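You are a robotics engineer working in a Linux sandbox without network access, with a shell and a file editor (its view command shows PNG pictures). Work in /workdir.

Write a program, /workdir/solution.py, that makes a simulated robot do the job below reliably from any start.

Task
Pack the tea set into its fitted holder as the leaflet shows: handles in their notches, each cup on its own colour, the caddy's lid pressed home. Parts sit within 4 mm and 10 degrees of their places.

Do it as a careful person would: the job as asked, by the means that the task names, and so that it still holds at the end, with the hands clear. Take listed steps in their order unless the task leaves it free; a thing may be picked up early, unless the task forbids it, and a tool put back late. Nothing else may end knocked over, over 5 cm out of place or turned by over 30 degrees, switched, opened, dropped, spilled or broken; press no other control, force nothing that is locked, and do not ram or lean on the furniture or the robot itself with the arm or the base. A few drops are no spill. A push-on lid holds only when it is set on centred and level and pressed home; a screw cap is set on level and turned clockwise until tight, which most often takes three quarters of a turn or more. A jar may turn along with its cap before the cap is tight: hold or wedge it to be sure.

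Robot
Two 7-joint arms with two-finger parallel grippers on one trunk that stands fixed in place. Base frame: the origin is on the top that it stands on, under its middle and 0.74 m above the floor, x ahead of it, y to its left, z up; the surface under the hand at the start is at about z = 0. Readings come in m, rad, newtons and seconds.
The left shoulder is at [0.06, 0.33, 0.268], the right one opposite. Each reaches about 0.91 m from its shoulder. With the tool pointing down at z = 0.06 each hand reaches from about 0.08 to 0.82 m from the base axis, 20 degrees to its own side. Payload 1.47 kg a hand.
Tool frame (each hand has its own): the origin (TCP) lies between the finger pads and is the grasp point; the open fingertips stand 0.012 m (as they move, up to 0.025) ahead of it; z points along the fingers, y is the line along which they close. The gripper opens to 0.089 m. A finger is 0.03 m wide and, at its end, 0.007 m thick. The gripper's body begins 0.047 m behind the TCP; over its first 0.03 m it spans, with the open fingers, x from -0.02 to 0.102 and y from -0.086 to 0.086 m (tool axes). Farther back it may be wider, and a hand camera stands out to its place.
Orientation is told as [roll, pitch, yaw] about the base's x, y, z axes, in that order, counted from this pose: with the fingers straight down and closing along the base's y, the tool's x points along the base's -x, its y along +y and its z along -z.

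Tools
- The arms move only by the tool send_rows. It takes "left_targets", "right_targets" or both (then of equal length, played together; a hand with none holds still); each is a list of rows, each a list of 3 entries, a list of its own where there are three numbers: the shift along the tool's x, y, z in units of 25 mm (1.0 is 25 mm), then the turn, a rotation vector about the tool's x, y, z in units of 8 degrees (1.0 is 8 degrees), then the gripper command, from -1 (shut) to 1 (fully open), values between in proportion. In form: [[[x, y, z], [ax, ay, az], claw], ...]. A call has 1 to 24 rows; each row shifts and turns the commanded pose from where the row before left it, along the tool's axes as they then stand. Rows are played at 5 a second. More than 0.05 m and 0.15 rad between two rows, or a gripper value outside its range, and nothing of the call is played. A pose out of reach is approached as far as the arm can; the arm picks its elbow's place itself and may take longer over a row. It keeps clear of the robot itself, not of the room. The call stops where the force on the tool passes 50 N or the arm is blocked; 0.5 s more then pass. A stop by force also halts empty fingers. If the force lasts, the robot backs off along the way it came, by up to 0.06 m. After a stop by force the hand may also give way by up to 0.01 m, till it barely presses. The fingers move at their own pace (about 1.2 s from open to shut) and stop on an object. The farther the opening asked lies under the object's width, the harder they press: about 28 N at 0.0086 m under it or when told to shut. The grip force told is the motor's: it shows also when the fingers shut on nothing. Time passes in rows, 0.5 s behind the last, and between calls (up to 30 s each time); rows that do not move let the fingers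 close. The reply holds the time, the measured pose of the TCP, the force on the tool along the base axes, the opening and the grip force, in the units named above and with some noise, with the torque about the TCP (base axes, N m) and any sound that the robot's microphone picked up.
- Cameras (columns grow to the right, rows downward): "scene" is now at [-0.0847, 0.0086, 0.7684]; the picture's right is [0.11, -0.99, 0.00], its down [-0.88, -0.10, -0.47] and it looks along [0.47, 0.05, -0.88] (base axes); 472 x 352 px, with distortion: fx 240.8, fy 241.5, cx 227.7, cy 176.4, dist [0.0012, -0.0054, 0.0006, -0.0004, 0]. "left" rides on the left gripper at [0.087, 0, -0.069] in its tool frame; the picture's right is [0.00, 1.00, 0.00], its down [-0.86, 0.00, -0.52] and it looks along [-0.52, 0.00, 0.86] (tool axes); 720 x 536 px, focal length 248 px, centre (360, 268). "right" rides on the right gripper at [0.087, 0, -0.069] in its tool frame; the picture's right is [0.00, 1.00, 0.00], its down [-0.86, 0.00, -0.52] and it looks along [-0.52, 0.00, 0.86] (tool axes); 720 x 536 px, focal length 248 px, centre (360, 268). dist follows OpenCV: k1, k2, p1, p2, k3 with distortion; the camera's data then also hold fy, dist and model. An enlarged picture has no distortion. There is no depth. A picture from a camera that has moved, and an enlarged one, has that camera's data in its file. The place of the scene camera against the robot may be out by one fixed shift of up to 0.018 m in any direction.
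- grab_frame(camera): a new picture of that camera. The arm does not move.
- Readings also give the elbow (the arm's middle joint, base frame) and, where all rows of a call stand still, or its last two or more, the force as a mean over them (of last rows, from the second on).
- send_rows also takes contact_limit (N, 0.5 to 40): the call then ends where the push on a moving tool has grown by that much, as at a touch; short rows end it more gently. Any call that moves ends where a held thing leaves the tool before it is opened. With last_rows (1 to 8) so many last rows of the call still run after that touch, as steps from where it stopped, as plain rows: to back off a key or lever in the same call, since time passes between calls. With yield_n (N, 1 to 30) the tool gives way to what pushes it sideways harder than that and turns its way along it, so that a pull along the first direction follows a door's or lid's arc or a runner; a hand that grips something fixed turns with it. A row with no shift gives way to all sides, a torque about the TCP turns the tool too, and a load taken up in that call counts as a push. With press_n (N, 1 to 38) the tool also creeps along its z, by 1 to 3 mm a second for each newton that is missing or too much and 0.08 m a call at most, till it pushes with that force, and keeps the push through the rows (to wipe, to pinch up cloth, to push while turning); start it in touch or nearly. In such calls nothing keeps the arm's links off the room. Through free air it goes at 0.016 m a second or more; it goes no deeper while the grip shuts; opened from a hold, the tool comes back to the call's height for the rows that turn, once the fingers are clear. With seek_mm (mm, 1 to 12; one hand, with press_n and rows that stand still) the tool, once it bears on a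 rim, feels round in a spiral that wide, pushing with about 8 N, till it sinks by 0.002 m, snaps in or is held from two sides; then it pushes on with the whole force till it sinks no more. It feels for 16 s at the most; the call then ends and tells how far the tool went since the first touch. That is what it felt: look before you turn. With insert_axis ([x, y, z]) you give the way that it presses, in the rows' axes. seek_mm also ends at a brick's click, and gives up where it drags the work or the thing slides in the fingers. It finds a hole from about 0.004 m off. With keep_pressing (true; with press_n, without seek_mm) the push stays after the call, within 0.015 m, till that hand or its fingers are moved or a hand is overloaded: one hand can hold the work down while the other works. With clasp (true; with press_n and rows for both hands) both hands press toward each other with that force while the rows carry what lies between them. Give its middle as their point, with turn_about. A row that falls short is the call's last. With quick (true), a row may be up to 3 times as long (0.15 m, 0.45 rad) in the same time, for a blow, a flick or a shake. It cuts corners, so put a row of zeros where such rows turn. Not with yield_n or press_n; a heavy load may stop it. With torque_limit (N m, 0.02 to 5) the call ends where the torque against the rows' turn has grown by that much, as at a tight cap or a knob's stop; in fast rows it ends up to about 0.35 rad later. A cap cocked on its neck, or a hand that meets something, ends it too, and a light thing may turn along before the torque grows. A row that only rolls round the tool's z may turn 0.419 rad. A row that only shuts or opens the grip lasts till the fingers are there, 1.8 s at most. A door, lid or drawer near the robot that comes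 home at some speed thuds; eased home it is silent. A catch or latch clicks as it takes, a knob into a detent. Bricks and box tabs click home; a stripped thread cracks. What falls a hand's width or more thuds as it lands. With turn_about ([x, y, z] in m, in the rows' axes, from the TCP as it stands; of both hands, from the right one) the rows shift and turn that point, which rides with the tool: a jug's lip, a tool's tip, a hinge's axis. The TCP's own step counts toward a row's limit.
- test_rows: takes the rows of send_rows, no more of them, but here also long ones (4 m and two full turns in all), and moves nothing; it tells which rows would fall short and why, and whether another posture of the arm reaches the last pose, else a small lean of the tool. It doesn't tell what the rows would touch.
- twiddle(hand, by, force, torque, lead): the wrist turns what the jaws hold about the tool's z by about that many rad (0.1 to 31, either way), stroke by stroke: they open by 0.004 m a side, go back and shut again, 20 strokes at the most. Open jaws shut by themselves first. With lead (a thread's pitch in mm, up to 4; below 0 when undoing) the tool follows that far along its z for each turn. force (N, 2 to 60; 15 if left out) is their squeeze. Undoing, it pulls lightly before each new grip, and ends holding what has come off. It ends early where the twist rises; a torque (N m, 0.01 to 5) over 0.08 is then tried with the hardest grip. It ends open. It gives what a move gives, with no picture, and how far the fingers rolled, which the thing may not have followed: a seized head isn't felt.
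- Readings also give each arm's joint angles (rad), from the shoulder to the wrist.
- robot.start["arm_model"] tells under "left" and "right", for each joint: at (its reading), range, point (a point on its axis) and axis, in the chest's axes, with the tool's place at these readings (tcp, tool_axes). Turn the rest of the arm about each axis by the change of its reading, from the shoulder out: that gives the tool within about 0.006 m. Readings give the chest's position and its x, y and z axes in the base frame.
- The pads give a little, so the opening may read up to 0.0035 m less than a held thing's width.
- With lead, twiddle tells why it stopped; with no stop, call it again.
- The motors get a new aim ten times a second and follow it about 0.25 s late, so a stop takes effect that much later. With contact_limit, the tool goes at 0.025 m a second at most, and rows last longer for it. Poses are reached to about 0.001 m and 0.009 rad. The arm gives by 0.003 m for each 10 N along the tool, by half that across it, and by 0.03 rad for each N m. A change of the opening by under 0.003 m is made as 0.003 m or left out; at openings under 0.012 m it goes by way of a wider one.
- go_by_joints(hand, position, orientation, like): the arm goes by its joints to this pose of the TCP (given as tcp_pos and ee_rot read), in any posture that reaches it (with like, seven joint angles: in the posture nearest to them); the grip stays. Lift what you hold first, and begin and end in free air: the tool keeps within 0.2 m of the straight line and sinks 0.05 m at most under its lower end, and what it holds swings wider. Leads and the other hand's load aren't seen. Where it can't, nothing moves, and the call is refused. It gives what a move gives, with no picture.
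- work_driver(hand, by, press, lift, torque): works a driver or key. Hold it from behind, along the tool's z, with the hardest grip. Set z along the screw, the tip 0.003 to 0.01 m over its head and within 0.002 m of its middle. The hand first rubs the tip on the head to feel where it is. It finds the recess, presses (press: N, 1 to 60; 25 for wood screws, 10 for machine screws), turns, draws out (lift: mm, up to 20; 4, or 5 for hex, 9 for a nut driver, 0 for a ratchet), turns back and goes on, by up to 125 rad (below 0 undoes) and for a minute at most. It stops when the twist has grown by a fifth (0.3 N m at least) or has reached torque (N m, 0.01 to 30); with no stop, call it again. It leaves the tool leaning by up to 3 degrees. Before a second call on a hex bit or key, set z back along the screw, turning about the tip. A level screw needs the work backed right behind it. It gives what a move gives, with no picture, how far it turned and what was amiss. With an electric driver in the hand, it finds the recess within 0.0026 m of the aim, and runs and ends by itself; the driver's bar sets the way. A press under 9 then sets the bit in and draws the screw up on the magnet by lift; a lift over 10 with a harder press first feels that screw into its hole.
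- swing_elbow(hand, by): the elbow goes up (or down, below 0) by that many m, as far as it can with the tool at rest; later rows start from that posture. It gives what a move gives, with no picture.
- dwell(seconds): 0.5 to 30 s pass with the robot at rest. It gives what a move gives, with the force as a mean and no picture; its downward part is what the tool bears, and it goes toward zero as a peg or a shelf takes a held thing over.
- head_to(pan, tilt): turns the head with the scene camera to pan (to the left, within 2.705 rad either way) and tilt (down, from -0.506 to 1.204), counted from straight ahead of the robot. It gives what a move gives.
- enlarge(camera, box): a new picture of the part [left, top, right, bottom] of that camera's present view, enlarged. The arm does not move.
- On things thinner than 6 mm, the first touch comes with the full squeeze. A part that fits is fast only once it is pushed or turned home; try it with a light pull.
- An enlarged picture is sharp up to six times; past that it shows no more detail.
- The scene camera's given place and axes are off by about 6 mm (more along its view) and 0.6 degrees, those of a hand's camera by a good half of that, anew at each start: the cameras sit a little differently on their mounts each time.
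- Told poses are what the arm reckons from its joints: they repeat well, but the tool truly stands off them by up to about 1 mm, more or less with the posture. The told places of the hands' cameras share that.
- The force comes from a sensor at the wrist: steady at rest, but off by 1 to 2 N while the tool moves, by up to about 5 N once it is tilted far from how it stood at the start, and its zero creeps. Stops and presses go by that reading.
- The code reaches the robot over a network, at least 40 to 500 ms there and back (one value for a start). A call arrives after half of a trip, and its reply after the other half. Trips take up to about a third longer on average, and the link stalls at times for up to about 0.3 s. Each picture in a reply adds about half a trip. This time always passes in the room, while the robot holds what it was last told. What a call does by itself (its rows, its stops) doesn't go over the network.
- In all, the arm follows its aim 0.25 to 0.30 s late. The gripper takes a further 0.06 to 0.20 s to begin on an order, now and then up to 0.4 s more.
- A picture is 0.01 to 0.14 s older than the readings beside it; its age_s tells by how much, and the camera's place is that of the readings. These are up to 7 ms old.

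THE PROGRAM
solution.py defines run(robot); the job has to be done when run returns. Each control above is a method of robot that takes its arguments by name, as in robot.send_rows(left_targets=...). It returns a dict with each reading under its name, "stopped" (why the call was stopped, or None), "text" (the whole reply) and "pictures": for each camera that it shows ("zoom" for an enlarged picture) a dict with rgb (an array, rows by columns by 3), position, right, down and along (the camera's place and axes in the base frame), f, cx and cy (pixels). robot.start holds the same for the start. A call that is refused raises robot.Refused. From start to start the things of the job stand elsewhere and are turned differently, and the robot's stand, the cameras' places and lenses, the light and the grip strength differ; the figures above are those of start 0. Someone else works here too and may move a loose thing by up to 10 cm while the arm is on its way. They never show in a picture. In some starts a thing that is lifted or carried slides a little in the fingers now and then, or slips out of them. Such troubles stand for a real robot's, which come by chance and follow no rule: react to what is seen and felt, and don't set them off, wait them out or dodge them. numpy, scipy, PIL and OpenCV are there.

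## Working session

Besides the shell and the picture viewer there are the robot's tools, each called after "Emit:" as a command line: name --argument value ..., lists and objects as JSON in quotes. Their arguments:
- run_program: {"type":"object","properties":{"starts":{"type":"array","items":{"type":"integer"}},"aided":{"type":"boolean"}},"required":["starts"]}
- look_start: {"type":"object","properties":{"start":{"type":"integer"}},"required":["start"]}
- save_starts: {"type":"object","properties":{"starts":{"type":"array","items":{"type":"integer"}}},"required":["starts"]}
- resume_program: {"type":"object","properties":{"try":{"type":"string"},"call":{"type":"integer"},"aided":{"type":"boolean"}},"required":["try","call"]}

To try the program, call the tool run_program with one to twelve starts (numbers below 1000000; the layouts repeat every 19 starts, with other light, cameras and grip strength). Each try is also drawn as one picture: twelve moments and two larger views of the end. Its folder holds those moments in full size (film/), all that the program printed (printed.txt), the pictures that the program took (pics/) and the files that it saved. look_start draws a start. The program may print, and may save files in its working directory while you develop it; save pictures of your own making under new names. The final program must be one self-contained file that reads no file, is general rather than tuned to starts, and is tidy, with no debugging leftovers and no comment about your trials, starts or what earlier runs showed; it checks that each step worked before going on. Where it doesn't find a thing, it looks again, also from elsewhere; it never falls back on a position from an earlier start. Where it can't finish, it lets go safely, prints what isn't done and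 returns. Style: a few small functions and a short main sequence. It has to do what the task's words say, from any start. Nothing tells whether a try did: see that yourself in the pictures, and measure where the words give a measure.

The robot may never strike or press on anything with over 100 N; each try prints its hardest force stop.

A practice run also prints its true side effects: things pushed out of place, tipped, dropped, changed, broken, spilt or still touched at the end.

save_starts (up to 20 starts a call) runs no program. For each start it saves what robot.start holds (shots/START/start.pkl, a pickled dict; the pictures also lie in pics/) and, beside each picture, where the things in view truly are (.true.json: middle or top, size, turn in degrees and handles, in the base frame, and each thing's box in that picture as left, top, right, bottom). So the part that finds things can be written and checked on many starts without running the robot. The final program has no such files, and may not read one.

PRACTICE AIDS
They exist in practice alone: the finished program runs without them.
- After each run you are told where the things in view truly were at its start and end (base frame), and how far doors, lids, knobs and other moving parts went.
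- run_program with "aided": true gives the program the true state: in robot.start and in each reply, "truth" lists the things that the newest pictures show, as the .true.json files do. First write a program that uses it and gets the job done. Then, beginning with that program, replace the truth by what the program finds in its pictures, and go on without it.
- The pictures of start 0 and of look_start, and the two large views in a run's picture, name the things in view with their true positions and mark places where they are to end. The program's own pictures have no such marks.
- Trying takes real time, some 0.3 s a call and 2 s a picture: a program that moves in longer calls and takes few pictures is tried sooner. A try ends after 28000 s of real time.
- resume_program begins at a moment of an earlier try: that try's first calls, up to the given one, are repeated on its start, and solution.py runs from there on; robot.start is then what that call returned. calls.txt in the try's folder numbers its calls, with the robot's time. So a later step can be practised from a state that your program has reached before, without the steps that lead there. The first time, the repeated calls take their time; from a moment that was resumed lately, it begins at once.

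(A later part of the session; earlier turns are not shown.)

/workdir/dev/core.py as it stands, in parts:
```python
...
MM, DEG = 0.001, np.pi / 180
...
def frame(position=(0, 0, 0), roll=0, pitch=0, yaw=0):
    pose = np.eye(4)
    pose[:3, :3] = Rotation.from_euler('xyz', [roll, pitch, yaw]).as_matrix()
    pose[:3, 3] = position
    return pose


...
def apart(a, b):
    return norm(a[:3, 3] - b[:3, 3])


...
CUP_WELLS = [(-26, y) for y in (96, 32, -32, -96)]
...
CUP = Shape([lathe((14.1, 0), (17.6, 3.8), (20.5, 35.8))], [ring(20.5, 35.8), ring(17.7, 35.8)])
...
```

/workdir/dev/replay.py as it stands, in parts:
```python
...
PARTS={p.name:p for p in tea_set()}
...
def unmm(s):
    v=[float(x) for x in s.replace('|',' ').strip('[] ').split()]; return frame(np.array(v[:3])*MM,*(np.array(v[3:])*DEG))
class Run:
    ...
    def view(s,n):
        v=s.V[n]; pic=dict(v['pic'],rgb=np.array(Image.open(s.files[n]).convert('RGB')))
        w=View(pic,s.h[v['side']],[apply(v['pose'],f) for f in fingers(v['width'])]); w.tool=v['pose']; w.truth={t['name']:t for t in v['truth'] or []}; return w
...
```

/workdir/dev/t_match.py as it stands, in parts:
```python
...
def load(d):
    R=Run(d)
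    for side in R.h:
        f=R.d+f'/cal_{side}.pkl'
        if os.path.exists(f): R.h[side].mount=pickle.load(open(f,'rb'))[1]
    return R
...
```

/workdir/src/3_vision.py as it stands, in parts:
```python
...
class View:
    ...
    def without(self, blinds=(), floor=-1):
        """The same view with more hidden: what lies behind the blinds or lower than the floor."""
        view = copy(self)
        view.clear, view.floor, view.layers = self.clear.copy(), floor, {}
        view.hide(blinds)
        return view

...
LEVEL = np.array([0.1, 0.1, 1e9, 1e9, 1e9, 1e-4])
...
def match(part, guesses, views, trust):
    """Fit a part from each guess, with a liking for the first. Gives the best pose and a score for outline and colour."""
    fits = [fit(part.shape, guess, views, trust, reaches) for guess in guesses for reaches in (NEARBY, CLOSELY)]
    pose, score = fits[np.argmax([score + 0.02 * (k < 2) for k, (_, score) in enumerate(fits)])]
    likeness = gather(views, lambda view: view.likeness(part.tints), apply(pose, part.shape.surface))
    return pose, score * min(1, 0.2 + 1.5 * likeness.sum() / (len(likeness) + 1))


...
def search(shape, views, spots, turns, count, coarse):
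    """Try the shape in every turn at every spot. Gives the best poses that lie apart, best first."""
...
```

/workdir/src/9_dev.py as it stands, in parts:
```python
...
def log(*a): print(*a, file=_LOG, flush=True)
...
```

```bash
cd /workdir && ls runs/013_start41 runs/014_start0; head -c 3500 runs/013_start41/printed.txt; echo; echo ----; head -c 4500 runs/014_start0/printed.txt; ./H 012_start41 | tail -22
```

```text
runs/013_start41:
calls.txt
film
film.png
printed.txt
solution.py

runs/014_start0:
calls.txt
film
film.png
log.txt
pics
printed.txt
solution.py
time_s: 752.8
left_tcp_pos: [0.3201, 0.4804, 0.3304]
left_ee_rot: [-0.004, 0.005, -3.14]
left_contact_force: [0.3, -0.1, -0.6]
left_ft_torque: [0.01, 0.05, 0.01]
left_grip_width: 0.048
left_finger_force: 0.1
left_joint angles: [0.815, -1.073, -0.74, 2.234, -0.656, 1.785, 0.239]
left_elbow: [-0.078, 0.5282, 0.442]
right_tcp_pos: [0.4792, 0.1028, 0.1101]
right_ee_rot: [0.0, -0.003, -1.534]
right_contact_force: [-0.3, 0.1, -0.1]
right_ft_torque: [-0.03, -0.02, 0.01]
right_grip_width: 0.0253
right_finger_force: 0.0
right_joint angles: [3.061, -1.342, -1.569, 1.515, -1.344, 1.59, -0.171]
right_elbow: [0.3489, -0.301, 0.3349]
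right hand out of reach, approached as far as the arm can: row 1 (row 1: joint 1 at its end (1 is at the shoulder); short by 0.029 m and 0.052 rad)
right joints allow a turn about the tool's z of: [3.142, -2.793]
chest position: [-0.0001, -0.0, 0.268]
chest axes: [[1.0, 0.0, 0.0], [0.0, 1.0, 0.0], [0.0, 0.0, 1.0]]
head pan, tilt: [0.108, 1.147]
right hand would fall short: row 1, 2, 3 (row 1: joint 1 at its end (1 is at the shoulder); short by 0.008 m and 0.0 rad; another posture of the arm reaches the last pose)
right hand would fall short: row 1, 2, 3 (row 1: joint 1 at its end (1 is at the shoulder); short by 0.025 m and 0.0 rad; another posture of the arm reaches the last pose)
time_s: 754.4
left_tcp_pos: [0.3201, 0.4804, 0.3303]
left_ee_rot: [-0.004, 0.005, -3.14]
left_contact_force: [0.5, 0.0, -0.7]
left_ft_torque: [-0.01, 0.07, 0.01]
left_grip_width: 0.048
left_finger_force: 0.1
left_joint angles: [0.815, -1.073, -0.74, 2.234, -0.656, 1.785, 0.239]
left_elbow: [-0.078, 0.5282, 0.442]
right_tcp_pos: [0.4799, 0.1013, 0.1269]
right_ee_rot: [0.0, -0.003, -1.533]
right_contact_force: [-0.3, 0.5, -0.4]
right_ft_torque: [-0.11, -0.01, 0.01]
right_grip_width: 0.044
right_finger_force: 0.1
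right_joint angles: [3.061, -1.318, -1.55, 1.503, -1.321, 1.611, -0.18]
right_elbow: [0.347, -0.2999, 0.3421]
right hand out of reach, approached as far as the arm can: row 1 (row 1: joint 1 at its end (1 is at the shoulder); short by 0.008 m and 0.0 rad)
right joints allow a turn about the tool's z of: [3.142, -2.793]
chest position: [-0.0001, -0.0, 0.268]
chest axes: [[1.0, 0.0, 0.0], [0.0, 1.0, 0.0], [0.0, 0.0, 1.0]]
head pan, tilt: [0.108, 1.147]
time_s: 755.4
left_tcp_pos: [0.3201, 0.4805, 0.3304]
left_ee_rot: [-0.004, 0.005, -3.14]
left_contact_force: [0.5, -0.1, -0.6]
left_ft_torque: [0.01, 0.06, 0.01]
left_grip_width: 0.048
left_finger_force: 0.2
left_joint angles: [0.815, -1.073, -0.74, 2.234, -0.656, 1.785, 0.239]
left_elbow: [-0.078, 0.5282, 0.442]
right_tcp_pos: [0.4799, 0.1012, 0.1267]
right_ee_rot: [0.0, -0.003, -1.533]
right_contact_force: [-0.1, 0.3, -0.3]
right_ft_torque: [-0.07, 0.01, 0.0]
right_grip_width: 0.044
right_finger_force: 0.1
right_joint angles: [3.061, -1.244, -1.625, 1.508, -1.243, 1.543, -0.195]
right_elbow: [0.3419, -0.3, 0.3588]
right hand out of reach, approached as far as the arm can: row 1
chest position: [-0.0001, -0.0, 0.268]
chest axes: [[1.0, 0.0, 0.0], [0.0, 1.0, 0.0], [0.0, 0.0, 1.0]]
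head pan, tilt: [0.108, 1.147]

----
340:hover [319.8 80.1 34.4 | 0.0 0.0 -0.2] 0.54 off [0.5 0.5 1.6 | 0.2 -0.5 -0.2]
343:lowered green cup [0.1 0.1 -1.3 | -0.2 0.1 0.2]
347:check green cup [0.9 0.2 -1.0 | 0.0 -0.0 0.0] 0.74
348:level [0.3 0.6 -0.0 | 0.0 0.0 -0.0]
349:plan blue cup right (-15, -90, 0) (-15, 0, 0) 1.31 1.85 tries 1
353:close blue cup [76.7 -207.8 -0.1 | -0.1 -0.3 0.0] moved [0.5 -1.9 -0.5 | -0.9 -0.2 0.0] 0.71
359:held blue cup [8.8 -0.7 45.3 | -15.0 0.5 -90.1] slid [-1.1 -0.7 -0.9 | 0.1 0.7 0.0] 0.66
362:held blue cup [9.7 -0.7 44.5 | -15.7 0.8 -90.2] slid [0.0 1.1 0.5 | 0.6 0.3 0.0] 0.63
363:hover [320.0 80.3 34.3 | 0.0 0.0 -0.1] 0.62 off [0.2 0.9 1.4 | 0.7 -0.0 0.0]
366:lowered blue cup [-0.3 0.2 -1.0 | 0.1 0.4 -0.0]
370:check blue cup [-0.7 0.0 0.3 | -0.0 0.0 -0.0] 0.76
371:level [-0.3 0.0 -0.0 | -0.0 0.0 -0.0]
372:plan yellow cup right (0, 225, 0) (0, 45, 0) 0.00 0.79 tries 1
375:close yellow cup [384.6 -116.3 5.4 | 0.3 -0.3 0.0] moved [-0.0 0.7 -0.6 | 0.4 0.2 0.0] 0.74
381:held yellow cup [-1.0 -0.6 46.7 | -0.2 0.2 -135.1] slid [-0.2 0.4 -0.5 | 0.3 0.1 0.0] 0.70
384:held yellow cup [-0.6 -0.6 46.1 | 0.2 0.2 -135.1] slid [0.3 0.4 0.6 | -0.4 0.0 0.0] 0.60
385:hover [320.2 79.6 34.0 | 0.0 0.0 -0.1] 0.64 off [0.8 0.8 1.0 | -0.6 0.0 -0.1]
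388:lowered yellow cup [0.7 -0.6 -0.9 | -0.0 0.1 -0.1]
392:check yellow cup [-0.8 0.5 0.6 | -0.0 0.0 0.0] 0.80
393:level [-0.5 0.8 -0.0 | -0.0 0.0 -0.0]
396:plan tongs right (0, 180, 0) (0, 180, 0) 2.89 5.51 tries 1
405:SETBACK tongs the arm fell short
```

```bash
cd /workdir && cat runs/014_start0/solution.py | tail -60; cut -c1-220 runs/014_start0/log.txt | head -90
```

```text
            path = [self.pose]
            for goal in goals:
                path += self.way(path[-1], goal, step)
            stopped = self.play(path[1:] + path[-1:])
            if stopped:
                raise Setback(stopped)
            if apart(self.pose, goals[-1]) < 3 * MM:
                return
            goals = goals[-1:]
        raise Setback('the arm fell short')

    def feel(self, goal):
        """Go slowly to the goal, or till something is touched. Gives the distance that is left."""
        self.play(self.way(self.pose, goal, 4 * MM), contact_limit=TOUCH)
        return apart(self.pose, goal)

    def travel(self, goal, cloud, load=None):
        """Go to the goal, over the things on the way, but no higher than that takes."""
        boxes = gripper(max(self.opening, self.width)) + ([] if load is None else [load])
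        margin, step = (20 * MM, 30 * MM) if load is None else (10 * MM, 20 * MM)
        path = [self.pose] + self.way(self.pose, goal, step)
        lifts = [next((lift for lift in np.arange(0, 0.2, 5 * MM) if clearance(boxes, raised(pose, lift), cloud).min() > margin), 0.2)
                 for pose in path]
        self.move(*map(raised, path, maximum_filter1d(lifts, 3)), goal, step=step * 1.2)

    def grip(self, opening):
        self.opening = opening
        self.play([self.pose] * 2)

    def look(self, box):
        picture = self.robot.enlarge(camera=self.side, box=box)['pictures']['zoom']
        self.pose = camera_pose(picture) @ self.tool_from_camera
        return View(picture, self, [apply(self.pose, finger) for finger in fingers(self.width)])

    def unwind(self):
        """Rise and go to rest by the joints, in the posture that leaves the wrist in the middle of its range."""
        self.move(raised(self.pose, max(0, 0.35 - self.pose[2, 3])), step=40 * MM)
        self.note(self.robot.go_by_joints(hand=self.side, position=self.rest[:3, 3].tolist(), orientation=[0, 0, np.pi],
                                          like=[-0.5, -0.5, 0, 2.2, 0, 1.4, -0.5]))



def run(robot):
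    H=[Hand(robot,'left'),Hand(robot,'right')]
    for h in H: h.unwind()
    h=H[1]; f=open('log.txt','w')
    def show(tag):
        r=robot.dwell(seconds=0.5); print(tag,np.round(h.pose[:3,3]*1e3),np.round(r['right_joint angles'],2),np.round(r['right_elbow'],2),file=f,flush=True)
    show('rest')
    for like in ([-2.2,0.8,2.2,2.2,-0.5,1.6,0],):
        h.note(robot.go_by_joints(hand='right',position=h.rest[:3,3].tolist(),orientation=[0,0,np.pi],like=like)); show('like')
        for x,y,z,tw,lean in [(370,-380,300,0,0),(270,-330,300,90,0),(420,-380,300,-90,0),(270,-160,300,-130,0),(290,-20,300,127,0),(380,-20,300,-44,0),
                (181,-468,140,0,-20),(294,176,140,-45,0),(294,176,140,140,0),(77,-207,140,0,-30),(294,176,140,-140,0),(187,-290,140,0,-25),(446,160,140,45,0),(446,160,140,-135,0),
                (180,-100,140,60,0),(368,160,160,0,0),(500,-440,140,0,0),(246,80,140,30,0),(180,-330,140,150,30),(294,176,140,0,0),(320,-480,330,30,0)]:
            r,b=h.polar(frame((x*MM,y*MM,0))@DOWN)[:2]
            T=h.unpolar(r,b,z*MM,0,0,tw*DEG)@frame(pitch=lean*DEG)
            ok=h.reaches(T)
            try: h.move(T,step=30*MM); e=''
            except Setback as s: e=str(s)
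            show(f'{x,y,z,tw,lean} {ok} {e}')
rest [ 320. -480.  330.] [-0.52 -0.61 -0.    2.29  0.    1.46 -0.52] [-0.05 -0.27  0.54]
like [ 320. -480.  330.] [-2.43  0.99  2.42  2.24 -0.59  1.72  0.16] [-0.09 -0.5   0.46]
(370, -380, 300, 0, 0) True  [ 370. -379.  300.] [-2.33  0.8   2.46  2.32 -0.47  1.5   0.49] [-0.04 -0.49  0.5 ]
(270, -330, 300, 90, 0) True  [ 270. -330.  301.] [-1.95  1.31  2.58  2.5  -0.56  1.86 -0.72] [-0.02 -0.59  0.39]
(420, -380, 300, -90, 0) True  [ 420. -380.  301.] [-2.54  0.49  2.54  2.2  -0.28  1.36  1.83] [-0.01 -0.41  0.55]
(270, -160, 300, -130, 0) True  [ 270. -160.  300.] [-2.02  0.78  2.84  2.45 -0.22  1.45  2.51] [-0.   -0.49  0.51]
(290, -20, 300, 127, 0) True  [291. -20. 300.] [-0.6   1.05  2.14  2.08 -0.84  1.74 -1.45] [ 0.28 -0.43  0.44]
(380, -20, 300, -44, 0) True  [380. -20. 300.] [-1.03  0.34  1.97  1.94 -0.32  1.35  1.03] [ 0.14 -0.37  0.55]
(181, -468, 140, 0, -20) True  [ 181. -468.  140.] [-2.76  1.34  2.06  2.73 -0.77  1.76  0.9 ] [-0.18 -0.48  0.36]
(294, 176, 140, -45, 0) True  [294. 176. 140.] [ 0.15  0.87  1.31  1.75 -0.89  1.25  1.33] [ 0.28 -0.25  0.45]
(294, 176, 140, 140, 0) True  [294. 176. 141.] [ 0.11  1.22  1.59  1.71 -1.22  1.54 -1.76] [ 0.33 -0.25  0.37]
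(77, -207, 140, 0, -30) True  [  78. -207.  140.] [-0.76  1.06  2.21  2.83 -0.5   1.67  0.65] [ 0.26 -0.46  0.44]
(294, 176, 140, -140, 0) True  [294. 176. 140.] [ 0.44  0.52  0.81  1.79 -0.44  1.02  2.74] [ 0.2  -0.22  0.51]
(187, -290, 140, 0, -25) True  [ 186. -290.  140.] [-0.12 -0.81  0.44  2.89  0.23  1.46 -0.26] [-0.11 -0.29  0.5 ]
(446, 160, 140, 45, 0) True  [446. 160. 140.] [ 0.38  0.74  0.74  1.44 -0.52  1.17 -0.5 ] [ 0.26 -0.21  0.46]
(446, 160, 140, -135, 0) True  [446. 160. 141.] [ 0.77  0.6   0.18  1.47 -0.11  1.08  2.42] [ 0.2  -0.18  0.48]
(180, -100, 140, 60, 0) True  [ 181. -100.  140.] [ 0.86 -0.66  0.24  2.87  0.19  0.93 -1.2 ] [-0.04 -0.43  0.53]
(368, 160, 160, 0, 0) True  [368. 159. 160.] [ 0.73  0.44  0.33  1.68 -0.16  1.05  0.1 ] [ 0.18 -0.2   0.51]
(500, -440, 140, 0, 0) True  [ 500. -440.  140.] [-0.03  0.06 -0.22  2.25  0.02  0.83 -0.02] [ 0.13 -0.34  0.56]
(246, 80, 140, 30, 0) True  [246.  81. 140.] [ 0.65  0.06  0.5   2.24 -0.04  0.84 -0.49] [ 0.1  -0.27  0.56]
(180, -330, 140, 150, 30) True  [ 181. -331.  140.] [ 0.23 -0.81 -0.51  2.9  -0.13  1.48 -2.62] [-0.11 -0.4   0.5 ]
(294, 176, 140, 0, 0) True  [294. 177. 140.] [ 0.88  0.39  0.29  1.81 -0.13  0.96  0.09] [ 0.15 -0.2   0.52]
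(320, -480, 330, 30, 0) True  [ 321. -480.  333.] [-0.02 -0.66 -0.35  2.28 -0.22  1.49 -0.29] [-0.08 -0.35  0.53]
```

```bash
cd /workdir && for r in runs/010_start* runs/012_start*; do python - $r <<'EOF'
import sys,re
L=open(sys.argv[1]+'/log.txt').read().split('\n'); out={}
for i,l in enumerate(L):
    m=re.match(r'close (.*?) \[',l)
    if m:
        rows=[x for x in L[i+1:i+5] if x.startswith('   rows')]
        if len(rows)>=3 and L[i+1].startswith('   rows'): out.setdefault(m[1],[]).append(re.search(r' w ([\d.]+)',rows[2])[1])
print(sys.argv[1][5:],' '.join(f"{k[:9]}:{'/'.join(v[:4])}" for k,v in out.items()))
EOF
done; ./H 012_start42 120 160
```

```text
010_start19 teapot:55.1 pitcher:52.1 infuser:48.6 sieve:55.9 teapot li:15.6 caddy:54.7 tongs:27.0
010_start20 teapot:56.8 pitcher:51.9 infuser:48.4 sieve:55.6 teapot li:15.3 caddy:41.2 caddy lid:48.0 white cup:40.5 green cup:38.4 blue cup:40.5 yellow cu:40.5 tongs:12.7/12.7/12.7
012_start38 teapot:54.8 pitcher:52.1 infuser:48.8 sieve:53.1 teapot li:15.5 caddy:41.6 caddy lid:48.5 white cup:40.3 green cup:39.6 blue cup:40.3 yellow cu:39.6 tongs:12.9
012_start40 teapot:54.7 pitcher:52.0/52.0 infuser:46.5 sieve:55.2 teapot li:15.2 caddy:42.1 caddy lid:47.6 white cup:39.6 green cup:39.1 blue cup:40.0 yellow cu:38.9 tongs:12.9
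012_start41 caddy:41.6 caddy lid:48.8 white cup:39.2/40.0 green cup:39.2 blue cup:40.5 yellow cu:40.5
012_start42 teapot:56.7 pitcher:51.9 infuser:48.0 sieve:55.5 teapot li:15.6 caddy:42.0/42.0 white cup:39.9 green cup:40.5 yellow cu:40.5 tongs:20.4/0.0/10.8/20.7
012_start43 teapot:56.8 pitcher:52.0 infuser:49.0 sieve:55.8 teapot li:15.6 caddy:41.5 white cup:40.5/40.5/40.1/39.4 green cup:40.5/39.4 blue cup:40.1/40.1/40.1/39.4 yellow cu:40.5/40.5/40.5/40.1 tongs:12.9/12.9/12.9/12.9
012_start45 teapot:55.2 pitcher:52.1 infuser:47.3 sieve:55.7 teapot li:15.7 caddy:41.7 caddy lid:47.9 white cup:38.9 green cup:40.3 blue cup:40.3 yellow cu:40.0 tongs:12.9/12.9
430:close yellow cup [349.7 -329.8 5.6 | 0.1 -0.4 0.0] moved [-0.2 0.5 -0.7 | 0.1 -0.6 -0.0] 0.70
436:held yellow cup [-1.4 0.3 45.4 | 0.8 0.1 -179.8] slid [-0.4 -0.5 0.3 | -0.8 0.0 -0.0] 0.64
439:held yellow cup [-0.8 0.2 44.8 | 0.4 0.1 -179.8] slid [0.6 0.1 0.6 | 0.4 0.1 0.0] 0.62
440:hover [325.9 -113.3 33.8 | 0.0 -0.0 2.1] 0.52 off [0.3 0.0 0.6 | -0.0 -0.0 0.0]
443:lowered yellow cup [1.2 0.1 0.5 | 0.4 -0.2 0.5]
447:check yellow cup [-0.9 0.9 0.2 | -0.0 0.0 0.0] 0.77
448:level [-0.8 0.9 -0.0 | 0.0 0.0 0.0]
449:plan tongs right (0, 0, -10) (0, 0, -10) 4.28 5.75 tries 1
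452:close tongs [467.4 -128.8 -16.8 | 2.0 -24.5 -93.4] moved [7.2 -0.3 -20.5 | 0.6 -21.8 -0.5] 0.47
455:SETBACK tongs it is not where it was
462:found tongs [465.6 -120.2 7.5 | 2.0 -0.0 -90.1] 0.69
463:plan tongs right (0, 0, -30) (0, 0, -30) 3.06 7.04 tries 1
466:close tongs [465.0 -118.4 10.1 | 0.6 1.6 -90.1] moved [-1.8 -0.5 2.6 | -1.4 1.6 -0.0] 0.72
472:SETBACK tongs the grip missed it
479:found tongs [466.4 -120.1 6.7 | 2.5 0.3 -90.7] 0.69
480:plan tongs right (0, 0, -30) (0, 0, -30) 3.03 7.04 tries 1
483:close tongs [465.9 -118.5 9.9 | 1.1 1.5 -90.8] moved [-1.6 -0.4 3.2 | -1.5 1.3 -0.1] 0.72
489:held tongs [-31.1 -0.3 34.4 | -0.2 -0.9 0.2] slid [0.5 0.2 -1.6 | 0.2 -0.7 -0.1] 0.49
492:held tongs [-32.4 0.8 35.1 | -4.1 -2.0 0.1] slid [1.3 1.1 -0.7 | 3.9 -1.1 0.2] 0.65
493:hover [325.9 -113.3 34.4 | 0.0 -0.0 2.1] 0.43 off [1.6 1.7 -0.8 | 3.8 -1.5 -0.0]
496:held tongs [-32.1 0.4 34.1 | -2.6 -2.3 0.0] slid [-0.3 -0.3 1.0 | -1.5 -0.3 0.1] 0.62
497:hover [326.2 -113.3 34.5 | 0.0 -0.0 2.2] 0.42 off [-0.9 -0.9 1.3 | -1.1 -0.3 0.0]
500:lowered tongs [-0.4 -0.1 1.5 | 0.2 0.1 -0.0]
504:check tongs [-2.1 -0.8 6.1 | 0.0 0.0 -0.0] 0.75
505:SETBACK tongs it does not sit in its seat
512:found tongs [252.0 -116.0 29.1 | -0.1 0.2 -87.9] 0.73
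513:plan tongs right (0, 0, 0) (0, 0, 0) 4.32 4.85 tries 1
516:close tongs [251.3 -113.9 35.3 | -1.7 3.8 -87.9] moved [-2.1 -0.6 6.2 | -1.6 3.5 0.0] 0.80
519:SETBACK tongs it is not where it was
526:found tongs [252.0 -116.1 28.9 | -0.3 0.2 -87.9] 0.73
529:cpu 153.151920502
```

```bash
cd /workdir && grep -h -A12 "^lowered caddy lid" runs/012_start38/log.txt | cut -c1-260; grep -h "^lowered caddy lid\|^check caddy lid" runs/01[02]*/log.txt; grep -h "^lowered tongs\|^check tongs" runs/01[02]*/log.txt | head -20;  grep -h "^lowered teapot lid\|^check teapot lid" runs/01[02]*/log.txt
```

```text
lowered caddy lid [0.1 0.4 -0.6 | -0.0 0.0 0.3]
   rows right 2 {} [368.3 -71.7 95.9 | -0.2 -0.1 -119.6] off [0.0 0.0 0.1 | 0.0 0.0 0.0] w 55.4 [-0.3 -0.6  0.1] None 335.4 
   rows right 7 {} [368.9 -71.7 145.6 | -0.2 -0.1 -119.6] off [0.3 0.5 0.3 | -0.0 0.0 0.0] w 55.4 [-0.5 -0.6  0.1] None 337.4 
   pic 162 right
check caddy lid [-0.6 -0.3 -0.2 | -0.0 0.0 -0.0] 0.70
level [-0.5 -0.2 0.0 | -0.0 0.0 -0.0]
   rows right 2 {} [368.9 -71.6 145.4 | -0.2 -0.1 -119.6] off [0.4 0.3 0.3 | -0.1 0.1 -0.0] w 0.0 [-0.5 -0.7 -0.2] None 339.5 
   rows right 3 {} [368.4 -72.0 121.0 | -0.2 -0.1 -119.6] off [-0.6 -0.1 -0.1 | 0.2 -0.1 0.0] w 0.0 [-0.2 -0.6  0.4] None 340.8 
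   rows right 5 {'contact_limit': 5} [368.6 -71.7 105.1 | 0.2 0.1 -119.6] off [-0.3 -0.1 -3.2 | -0.2 0.1 0.0] w 0.0 [-0.5 -0.6  1.3] stopped in row 5 (right hand): the force on the tool changed by as much as was asked; the commanded pose now lies on the row's 
   rows right 15 {'press_n': 38} [370.8 -70.7 103.1 | 0.4 -0.1 -119.6] off [2.0 1.4 2.0 | -0.2 -0.2 0.1] w 0.0 [-11.3 -10.6  38.1] None 346.2 heard: snap
   rows right 5 {} [369.0 -71.9 119.9 | 0.2 0.1 -119.6] off [-1.9 -1.1 18.2 | 0.2 0.2 0.0] w 0.0 [-0.3 -0.6  0.5] None 347.9 
   rows right 3 {} [370.4 -70.7 138.6 | 0.2 0.2 -119.6] off [-0.2 -0.3 -0.5 | 0.2 0.3 0.0] w 0.0 [-0.3 -0.7  0. ] None 349.1 
plan white cup right (0, 180, 0) (0, -60, 0) 0.00 0.54 tries 1
lowered caddy lid [0.6 -0.8 11.1 | -0.2 0.2 -0.3]
lowered caddy lid [0.2 -0.4 0.7 | -0.1 -0.1 -0.0]
check caddy lid [0.3 0.4 1.9 | -0.0 0.0 -0.0] 0.68
lowered caddy lid [0.1 0.4 -0.6 | -0.0 0.0 0.3]
check caddy lid [-0.6 -0.3 -0.2 | -0.0 0.0 -0.0] 0.70
lowered caddy lid [0.5 0.6 -0.6 | -0.1 0.1 -0.1]
check caddy lid [0.3 0.1 0.6 | -0.0 0.0 0.0] 0.68
lowered caddy lid [0.7 -0.2 -2.0 | -0.1 -0.1 0.1]
check caddy lid [-0.1 -0.4 -1.3 | -0.0 0.0 0.0] 0.51
lowered caddy lid [0.8 0.2 -1.2 | -0.1 -0.2 0.1]
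check caddy lid [-0.2 0.5 -0.8 | -0.0 0.0 -0.0] 0.67
lowered tongs [-0.6 -0.2 4.4 | 0.1 0.0 0.2]
check tongs [0.4 -0.7 4.5 | 0.0 0.0 0.3] 0.80
lowered tongs [-0.3 0.4 4.7 | 0.3 0.2 -0.2]
check tongs [-0.1 0.1 4.3 | -0.0 0.0 -0.0] 0.81
lowered tongs [-0.6 0.0 4.2 | 0.0 0.3 0.2]
check tongs [-0.4 -0.4 3.8 | 0.0 0.0 0.2] 0.80
lowered tongs [-0.7 0.2 0.5 | 0.0 -0.2 0.1]
check tongs [0.1 -0.0 0.5 | 0.0 0.0 0.1] 0.81
lowered tongs [0.1 0.3 0.7 | 0.3 -0.2 -0.1]
check tongs [2.8 0.7 2.7 | 0.0 -0.0 -0.0] 0.78
lowered tongs [-0.4 -0.1 1.5 | 0.2 0.1 -0.0]
check tongs [-2.1 -0.8 6.1 | 0.0 0.0 -0.0] 0.75
lowered tongs [-1.1 0.5 5.1 | 0.2 0.1 -0.2]
lowered tongs [-0.9 0.7 5.0 | -0.1 0.1 0.1]
lowered tongs [-0.4 0.2 4.9 | -0.3 0.0 -0.1]
lowered tongs [-0.7 0.4 4.6 | -0.2 -0.0 0.1]
lowered tongs [-0.7 -0.2 4.5 | -0.2 -0.2 0.3]
lowered tongs [-1.1 0.6 5.9 | 0.2 -0.2 0.3]
lowered tongs [-0.8 0.1 5.5 | 0.4 0.2 0.0]
lowered tongs [-0.8 0.4 6.4 | -0.1 -0.0 0.2]
lowered teapot lid [0.2 -0.0 -0.5 | -0.2 0.2 0.3]
check teapot lid [2.0 -0.9 1.7 | 0.0 0.0 -0.0] 0.53
lowered teapot lid [0.6 -0.3 -1.7 | 0.2 -0.1 0.0]
check teapot lid [1.6 -2.3 2.1 | 0.0 -0.0 0.0] 0.57
lowered teapot lid [0.0 -0.5 -0.1 | -0.0 0.1 -0.3]
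check teapot lid [0.1 -1.3 1.4 | 0.0 0.0 -0.0] 0.53
lowered teapot lid [0.5 -0.7 0.6 | -0.2 -0.3 -0.5]
check teapot lid [2.7 -1.2 4.1 | 0.0 -0.0 0.0] 0.51
lowered teapot lid [0.6 0.6 0.1 | 0.2 -0.1 0.2]
check teapot lid [1.8 -1.1 2.4 | 0.0 0.0 0.0] 0.56
lowered teapot lid [0.6 0.5 0.0 | 0.3 0.1 0.2]
check teapot lid [2.5 -2.3 3.7 | 0.0 0.0 0.0] 0.57
lowered teapot lid [0.7 -0.7 -0.2 | -0.1 -0.1 0.2]
check teapot lid [1.9 -3.1 2.9 | -0.0 -0.0 -0.0] 0.55
```

```bash
cd /workdir && cat > dev/t_sits.py <<'EOF'
import sys; sys.path.insert(0,'dev')
from t_match import *
order=list(PARTS); 
for p,w in zip([p for p in PARTS.values() if p.shape is CUP],CUP_WELLS): p.well=w
def seat(part,H):
    if part.base: return frame((seat(part.base,H)@frame((0,0,part.base.shape.rims[0][0,2])))[:3,3]-(0,0,part.sunk*MM))
    return H@frame(np.r_[part.well,-part.sunk]*MM,yaw=-90*DEG)
for d in sys.argv[1:]:
    R=load(d); done=[]
    for l in open(R.d+'/log.txt'):
        if l.startswith('   pic'): n=int(l.split()[1]); continue
        if l.startswith('hover'): H=unmm(l.split('[')[1].split(']')[0])
        m=re.match(r'check (.*?) \[',l)
        if not m or m[1] in done: continue
        done.append(m[1]); v=R.view(n); out=[]
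        for p in PARTS.values():
            if p.name!=m[1] and (p.name in done or p.base and p.base.name not in done): continue
            S=seat(p,H); w=v.without(floor=S[2,3]+p.sunk*MM)
            pose,q=match(p,[S],[w],LEVEL)
            if p.name==m[1]: out.insert(0,'%-10s %.2f %.1f |'%(p.name,q,apart(pose,S)/MM))
            elif q>.2: out.append('%s %.2f %.1f;'%(p.name,q,apart(pose,S)/MM))
        print(d[-2:],*out)
EOF
(python dev/t_sits.py 012_start42 012_start38 012_start41 > /tmp/a.txt 2>&1 &  python dev/t_sits.py 012_start40 012_start45 010_start20 > /tmp/b.txt 2>&1; wait); cat /tmp/a.txt /tmp/b.txt
```

```text
42 teapot     0.65 1.0 | green cup 0.30 6.9;
42 pitcher    0.70 0.6 | sieve 0.22 0.9; caddy 0.26 7.2;
42 infuser    0.71 0.6 | sieve 0.43 3.3;
42 sieve      0.72 1.1 |
42 teapot lid 0.59 0.8 |
42 white cup  0.83 0.2 |
42 green cup  0.76 0.6 |
42 yellow cup 0.76 1.0 |
42 tongs      0.77 0.8 | caddy 0.23 5.4;
38 teapot     0.65 0.5 | tongs 0.25 1.9;
38 pitcher    0.73 0.3 |
38 infuser    0.68 0.4 | sieve 0.46 3.2; tongs 0.24 1.6;
38 sieve      0.67 0.6 |
38 teapot lid 0.59 1.0 |
38 caddy      0.69 1.2 |
38 caddy lid  0.73 1.5 |
38 white cup  0.80 0.8 | tongs 0.24 2.9;
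38 green cup  0.76 0.7 |
38 blue cup   0.74 0.7 |
38 yellow cup 0.79 0.5 |
38 tongs      0.81 0.4 |
41 caddy      0.78 0.8 |
41 caddy lid  0.39 1.8 |
41 white cup  0.29 1.0 |
41 green cup  0.68 0.9 |
41 blue cup   0.75 0.3 |
41 yellow cup 0.79 1.3 |
40 teapot     0.67 0.3 |
40 pitcher    0.71 0.2 | sieve 0.20 0.6;
40 infuser    0.68 0.8 | sieve 0.43 2.4; tongs 0.24 2.4;
40 sieve      0.66 1.6 |
40 teapot lid 0.56 0.5 | tongs 0.24 1.0;
40 caddy      0.67 1.7 |
40 caddy lid  0.71 1.9 |
40 white cup  0.81 0.8 | tongs 0.22 3.4;
40 green cup  0.78 0.4 |
40 blue cup   0.76 0.7 |
40 yellow cup 0.80 1.1 |
40 tongs      0.81 0.9 |
45 teapot     0.67 0.9 |
45 pitcher    0.74 0.7 |
45 infuser    0.71 0.6 | sieve 0.44 2.4; tongs 0.23 2.1;
45 sieve      0.64 1.3 |
45 teapot lid 0.57 1.2 | tongs 0.24 3.5;
45 caddy      0.75 1.5 | tongs 0.24 5.6;
45 caddy lid  0.62 1.3 |
45 white cup  0.81 0.4 | tongs 0.20 3.2;
45 green cup  0.78 0.4 |
45 blue cup   0.79 0.7 |
45 yellow cup 0.81 0.7 |
45 tongs      0.80 0.9 |
20 teapot     0.66 0.5 | green cup 0.26 5.9;
20 pitcher    0.74 0.1 | sieve 0.23 1.2;
20 infuser    0.69 0.1 | sieve 0.41 3.1; tongs 0.22 2.1;
20 sieve      0.69 1.2 | tongs 0.24 2.8;
20 teapot lid 0.61 1.6 | tongs 0.20 1.0;
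20 caddy      0.67 0.7 |
20 caddy lid  0.72 0.1 |
20 white cup  0.81 0.7 | tongs 0.20 2.7;
20 green cup  0.78 1.0 |
20 blue cup   0.74 0.6 |
20 yellow cup 0.80 1.3 |
20 tongs      0.80 0.9 |
```

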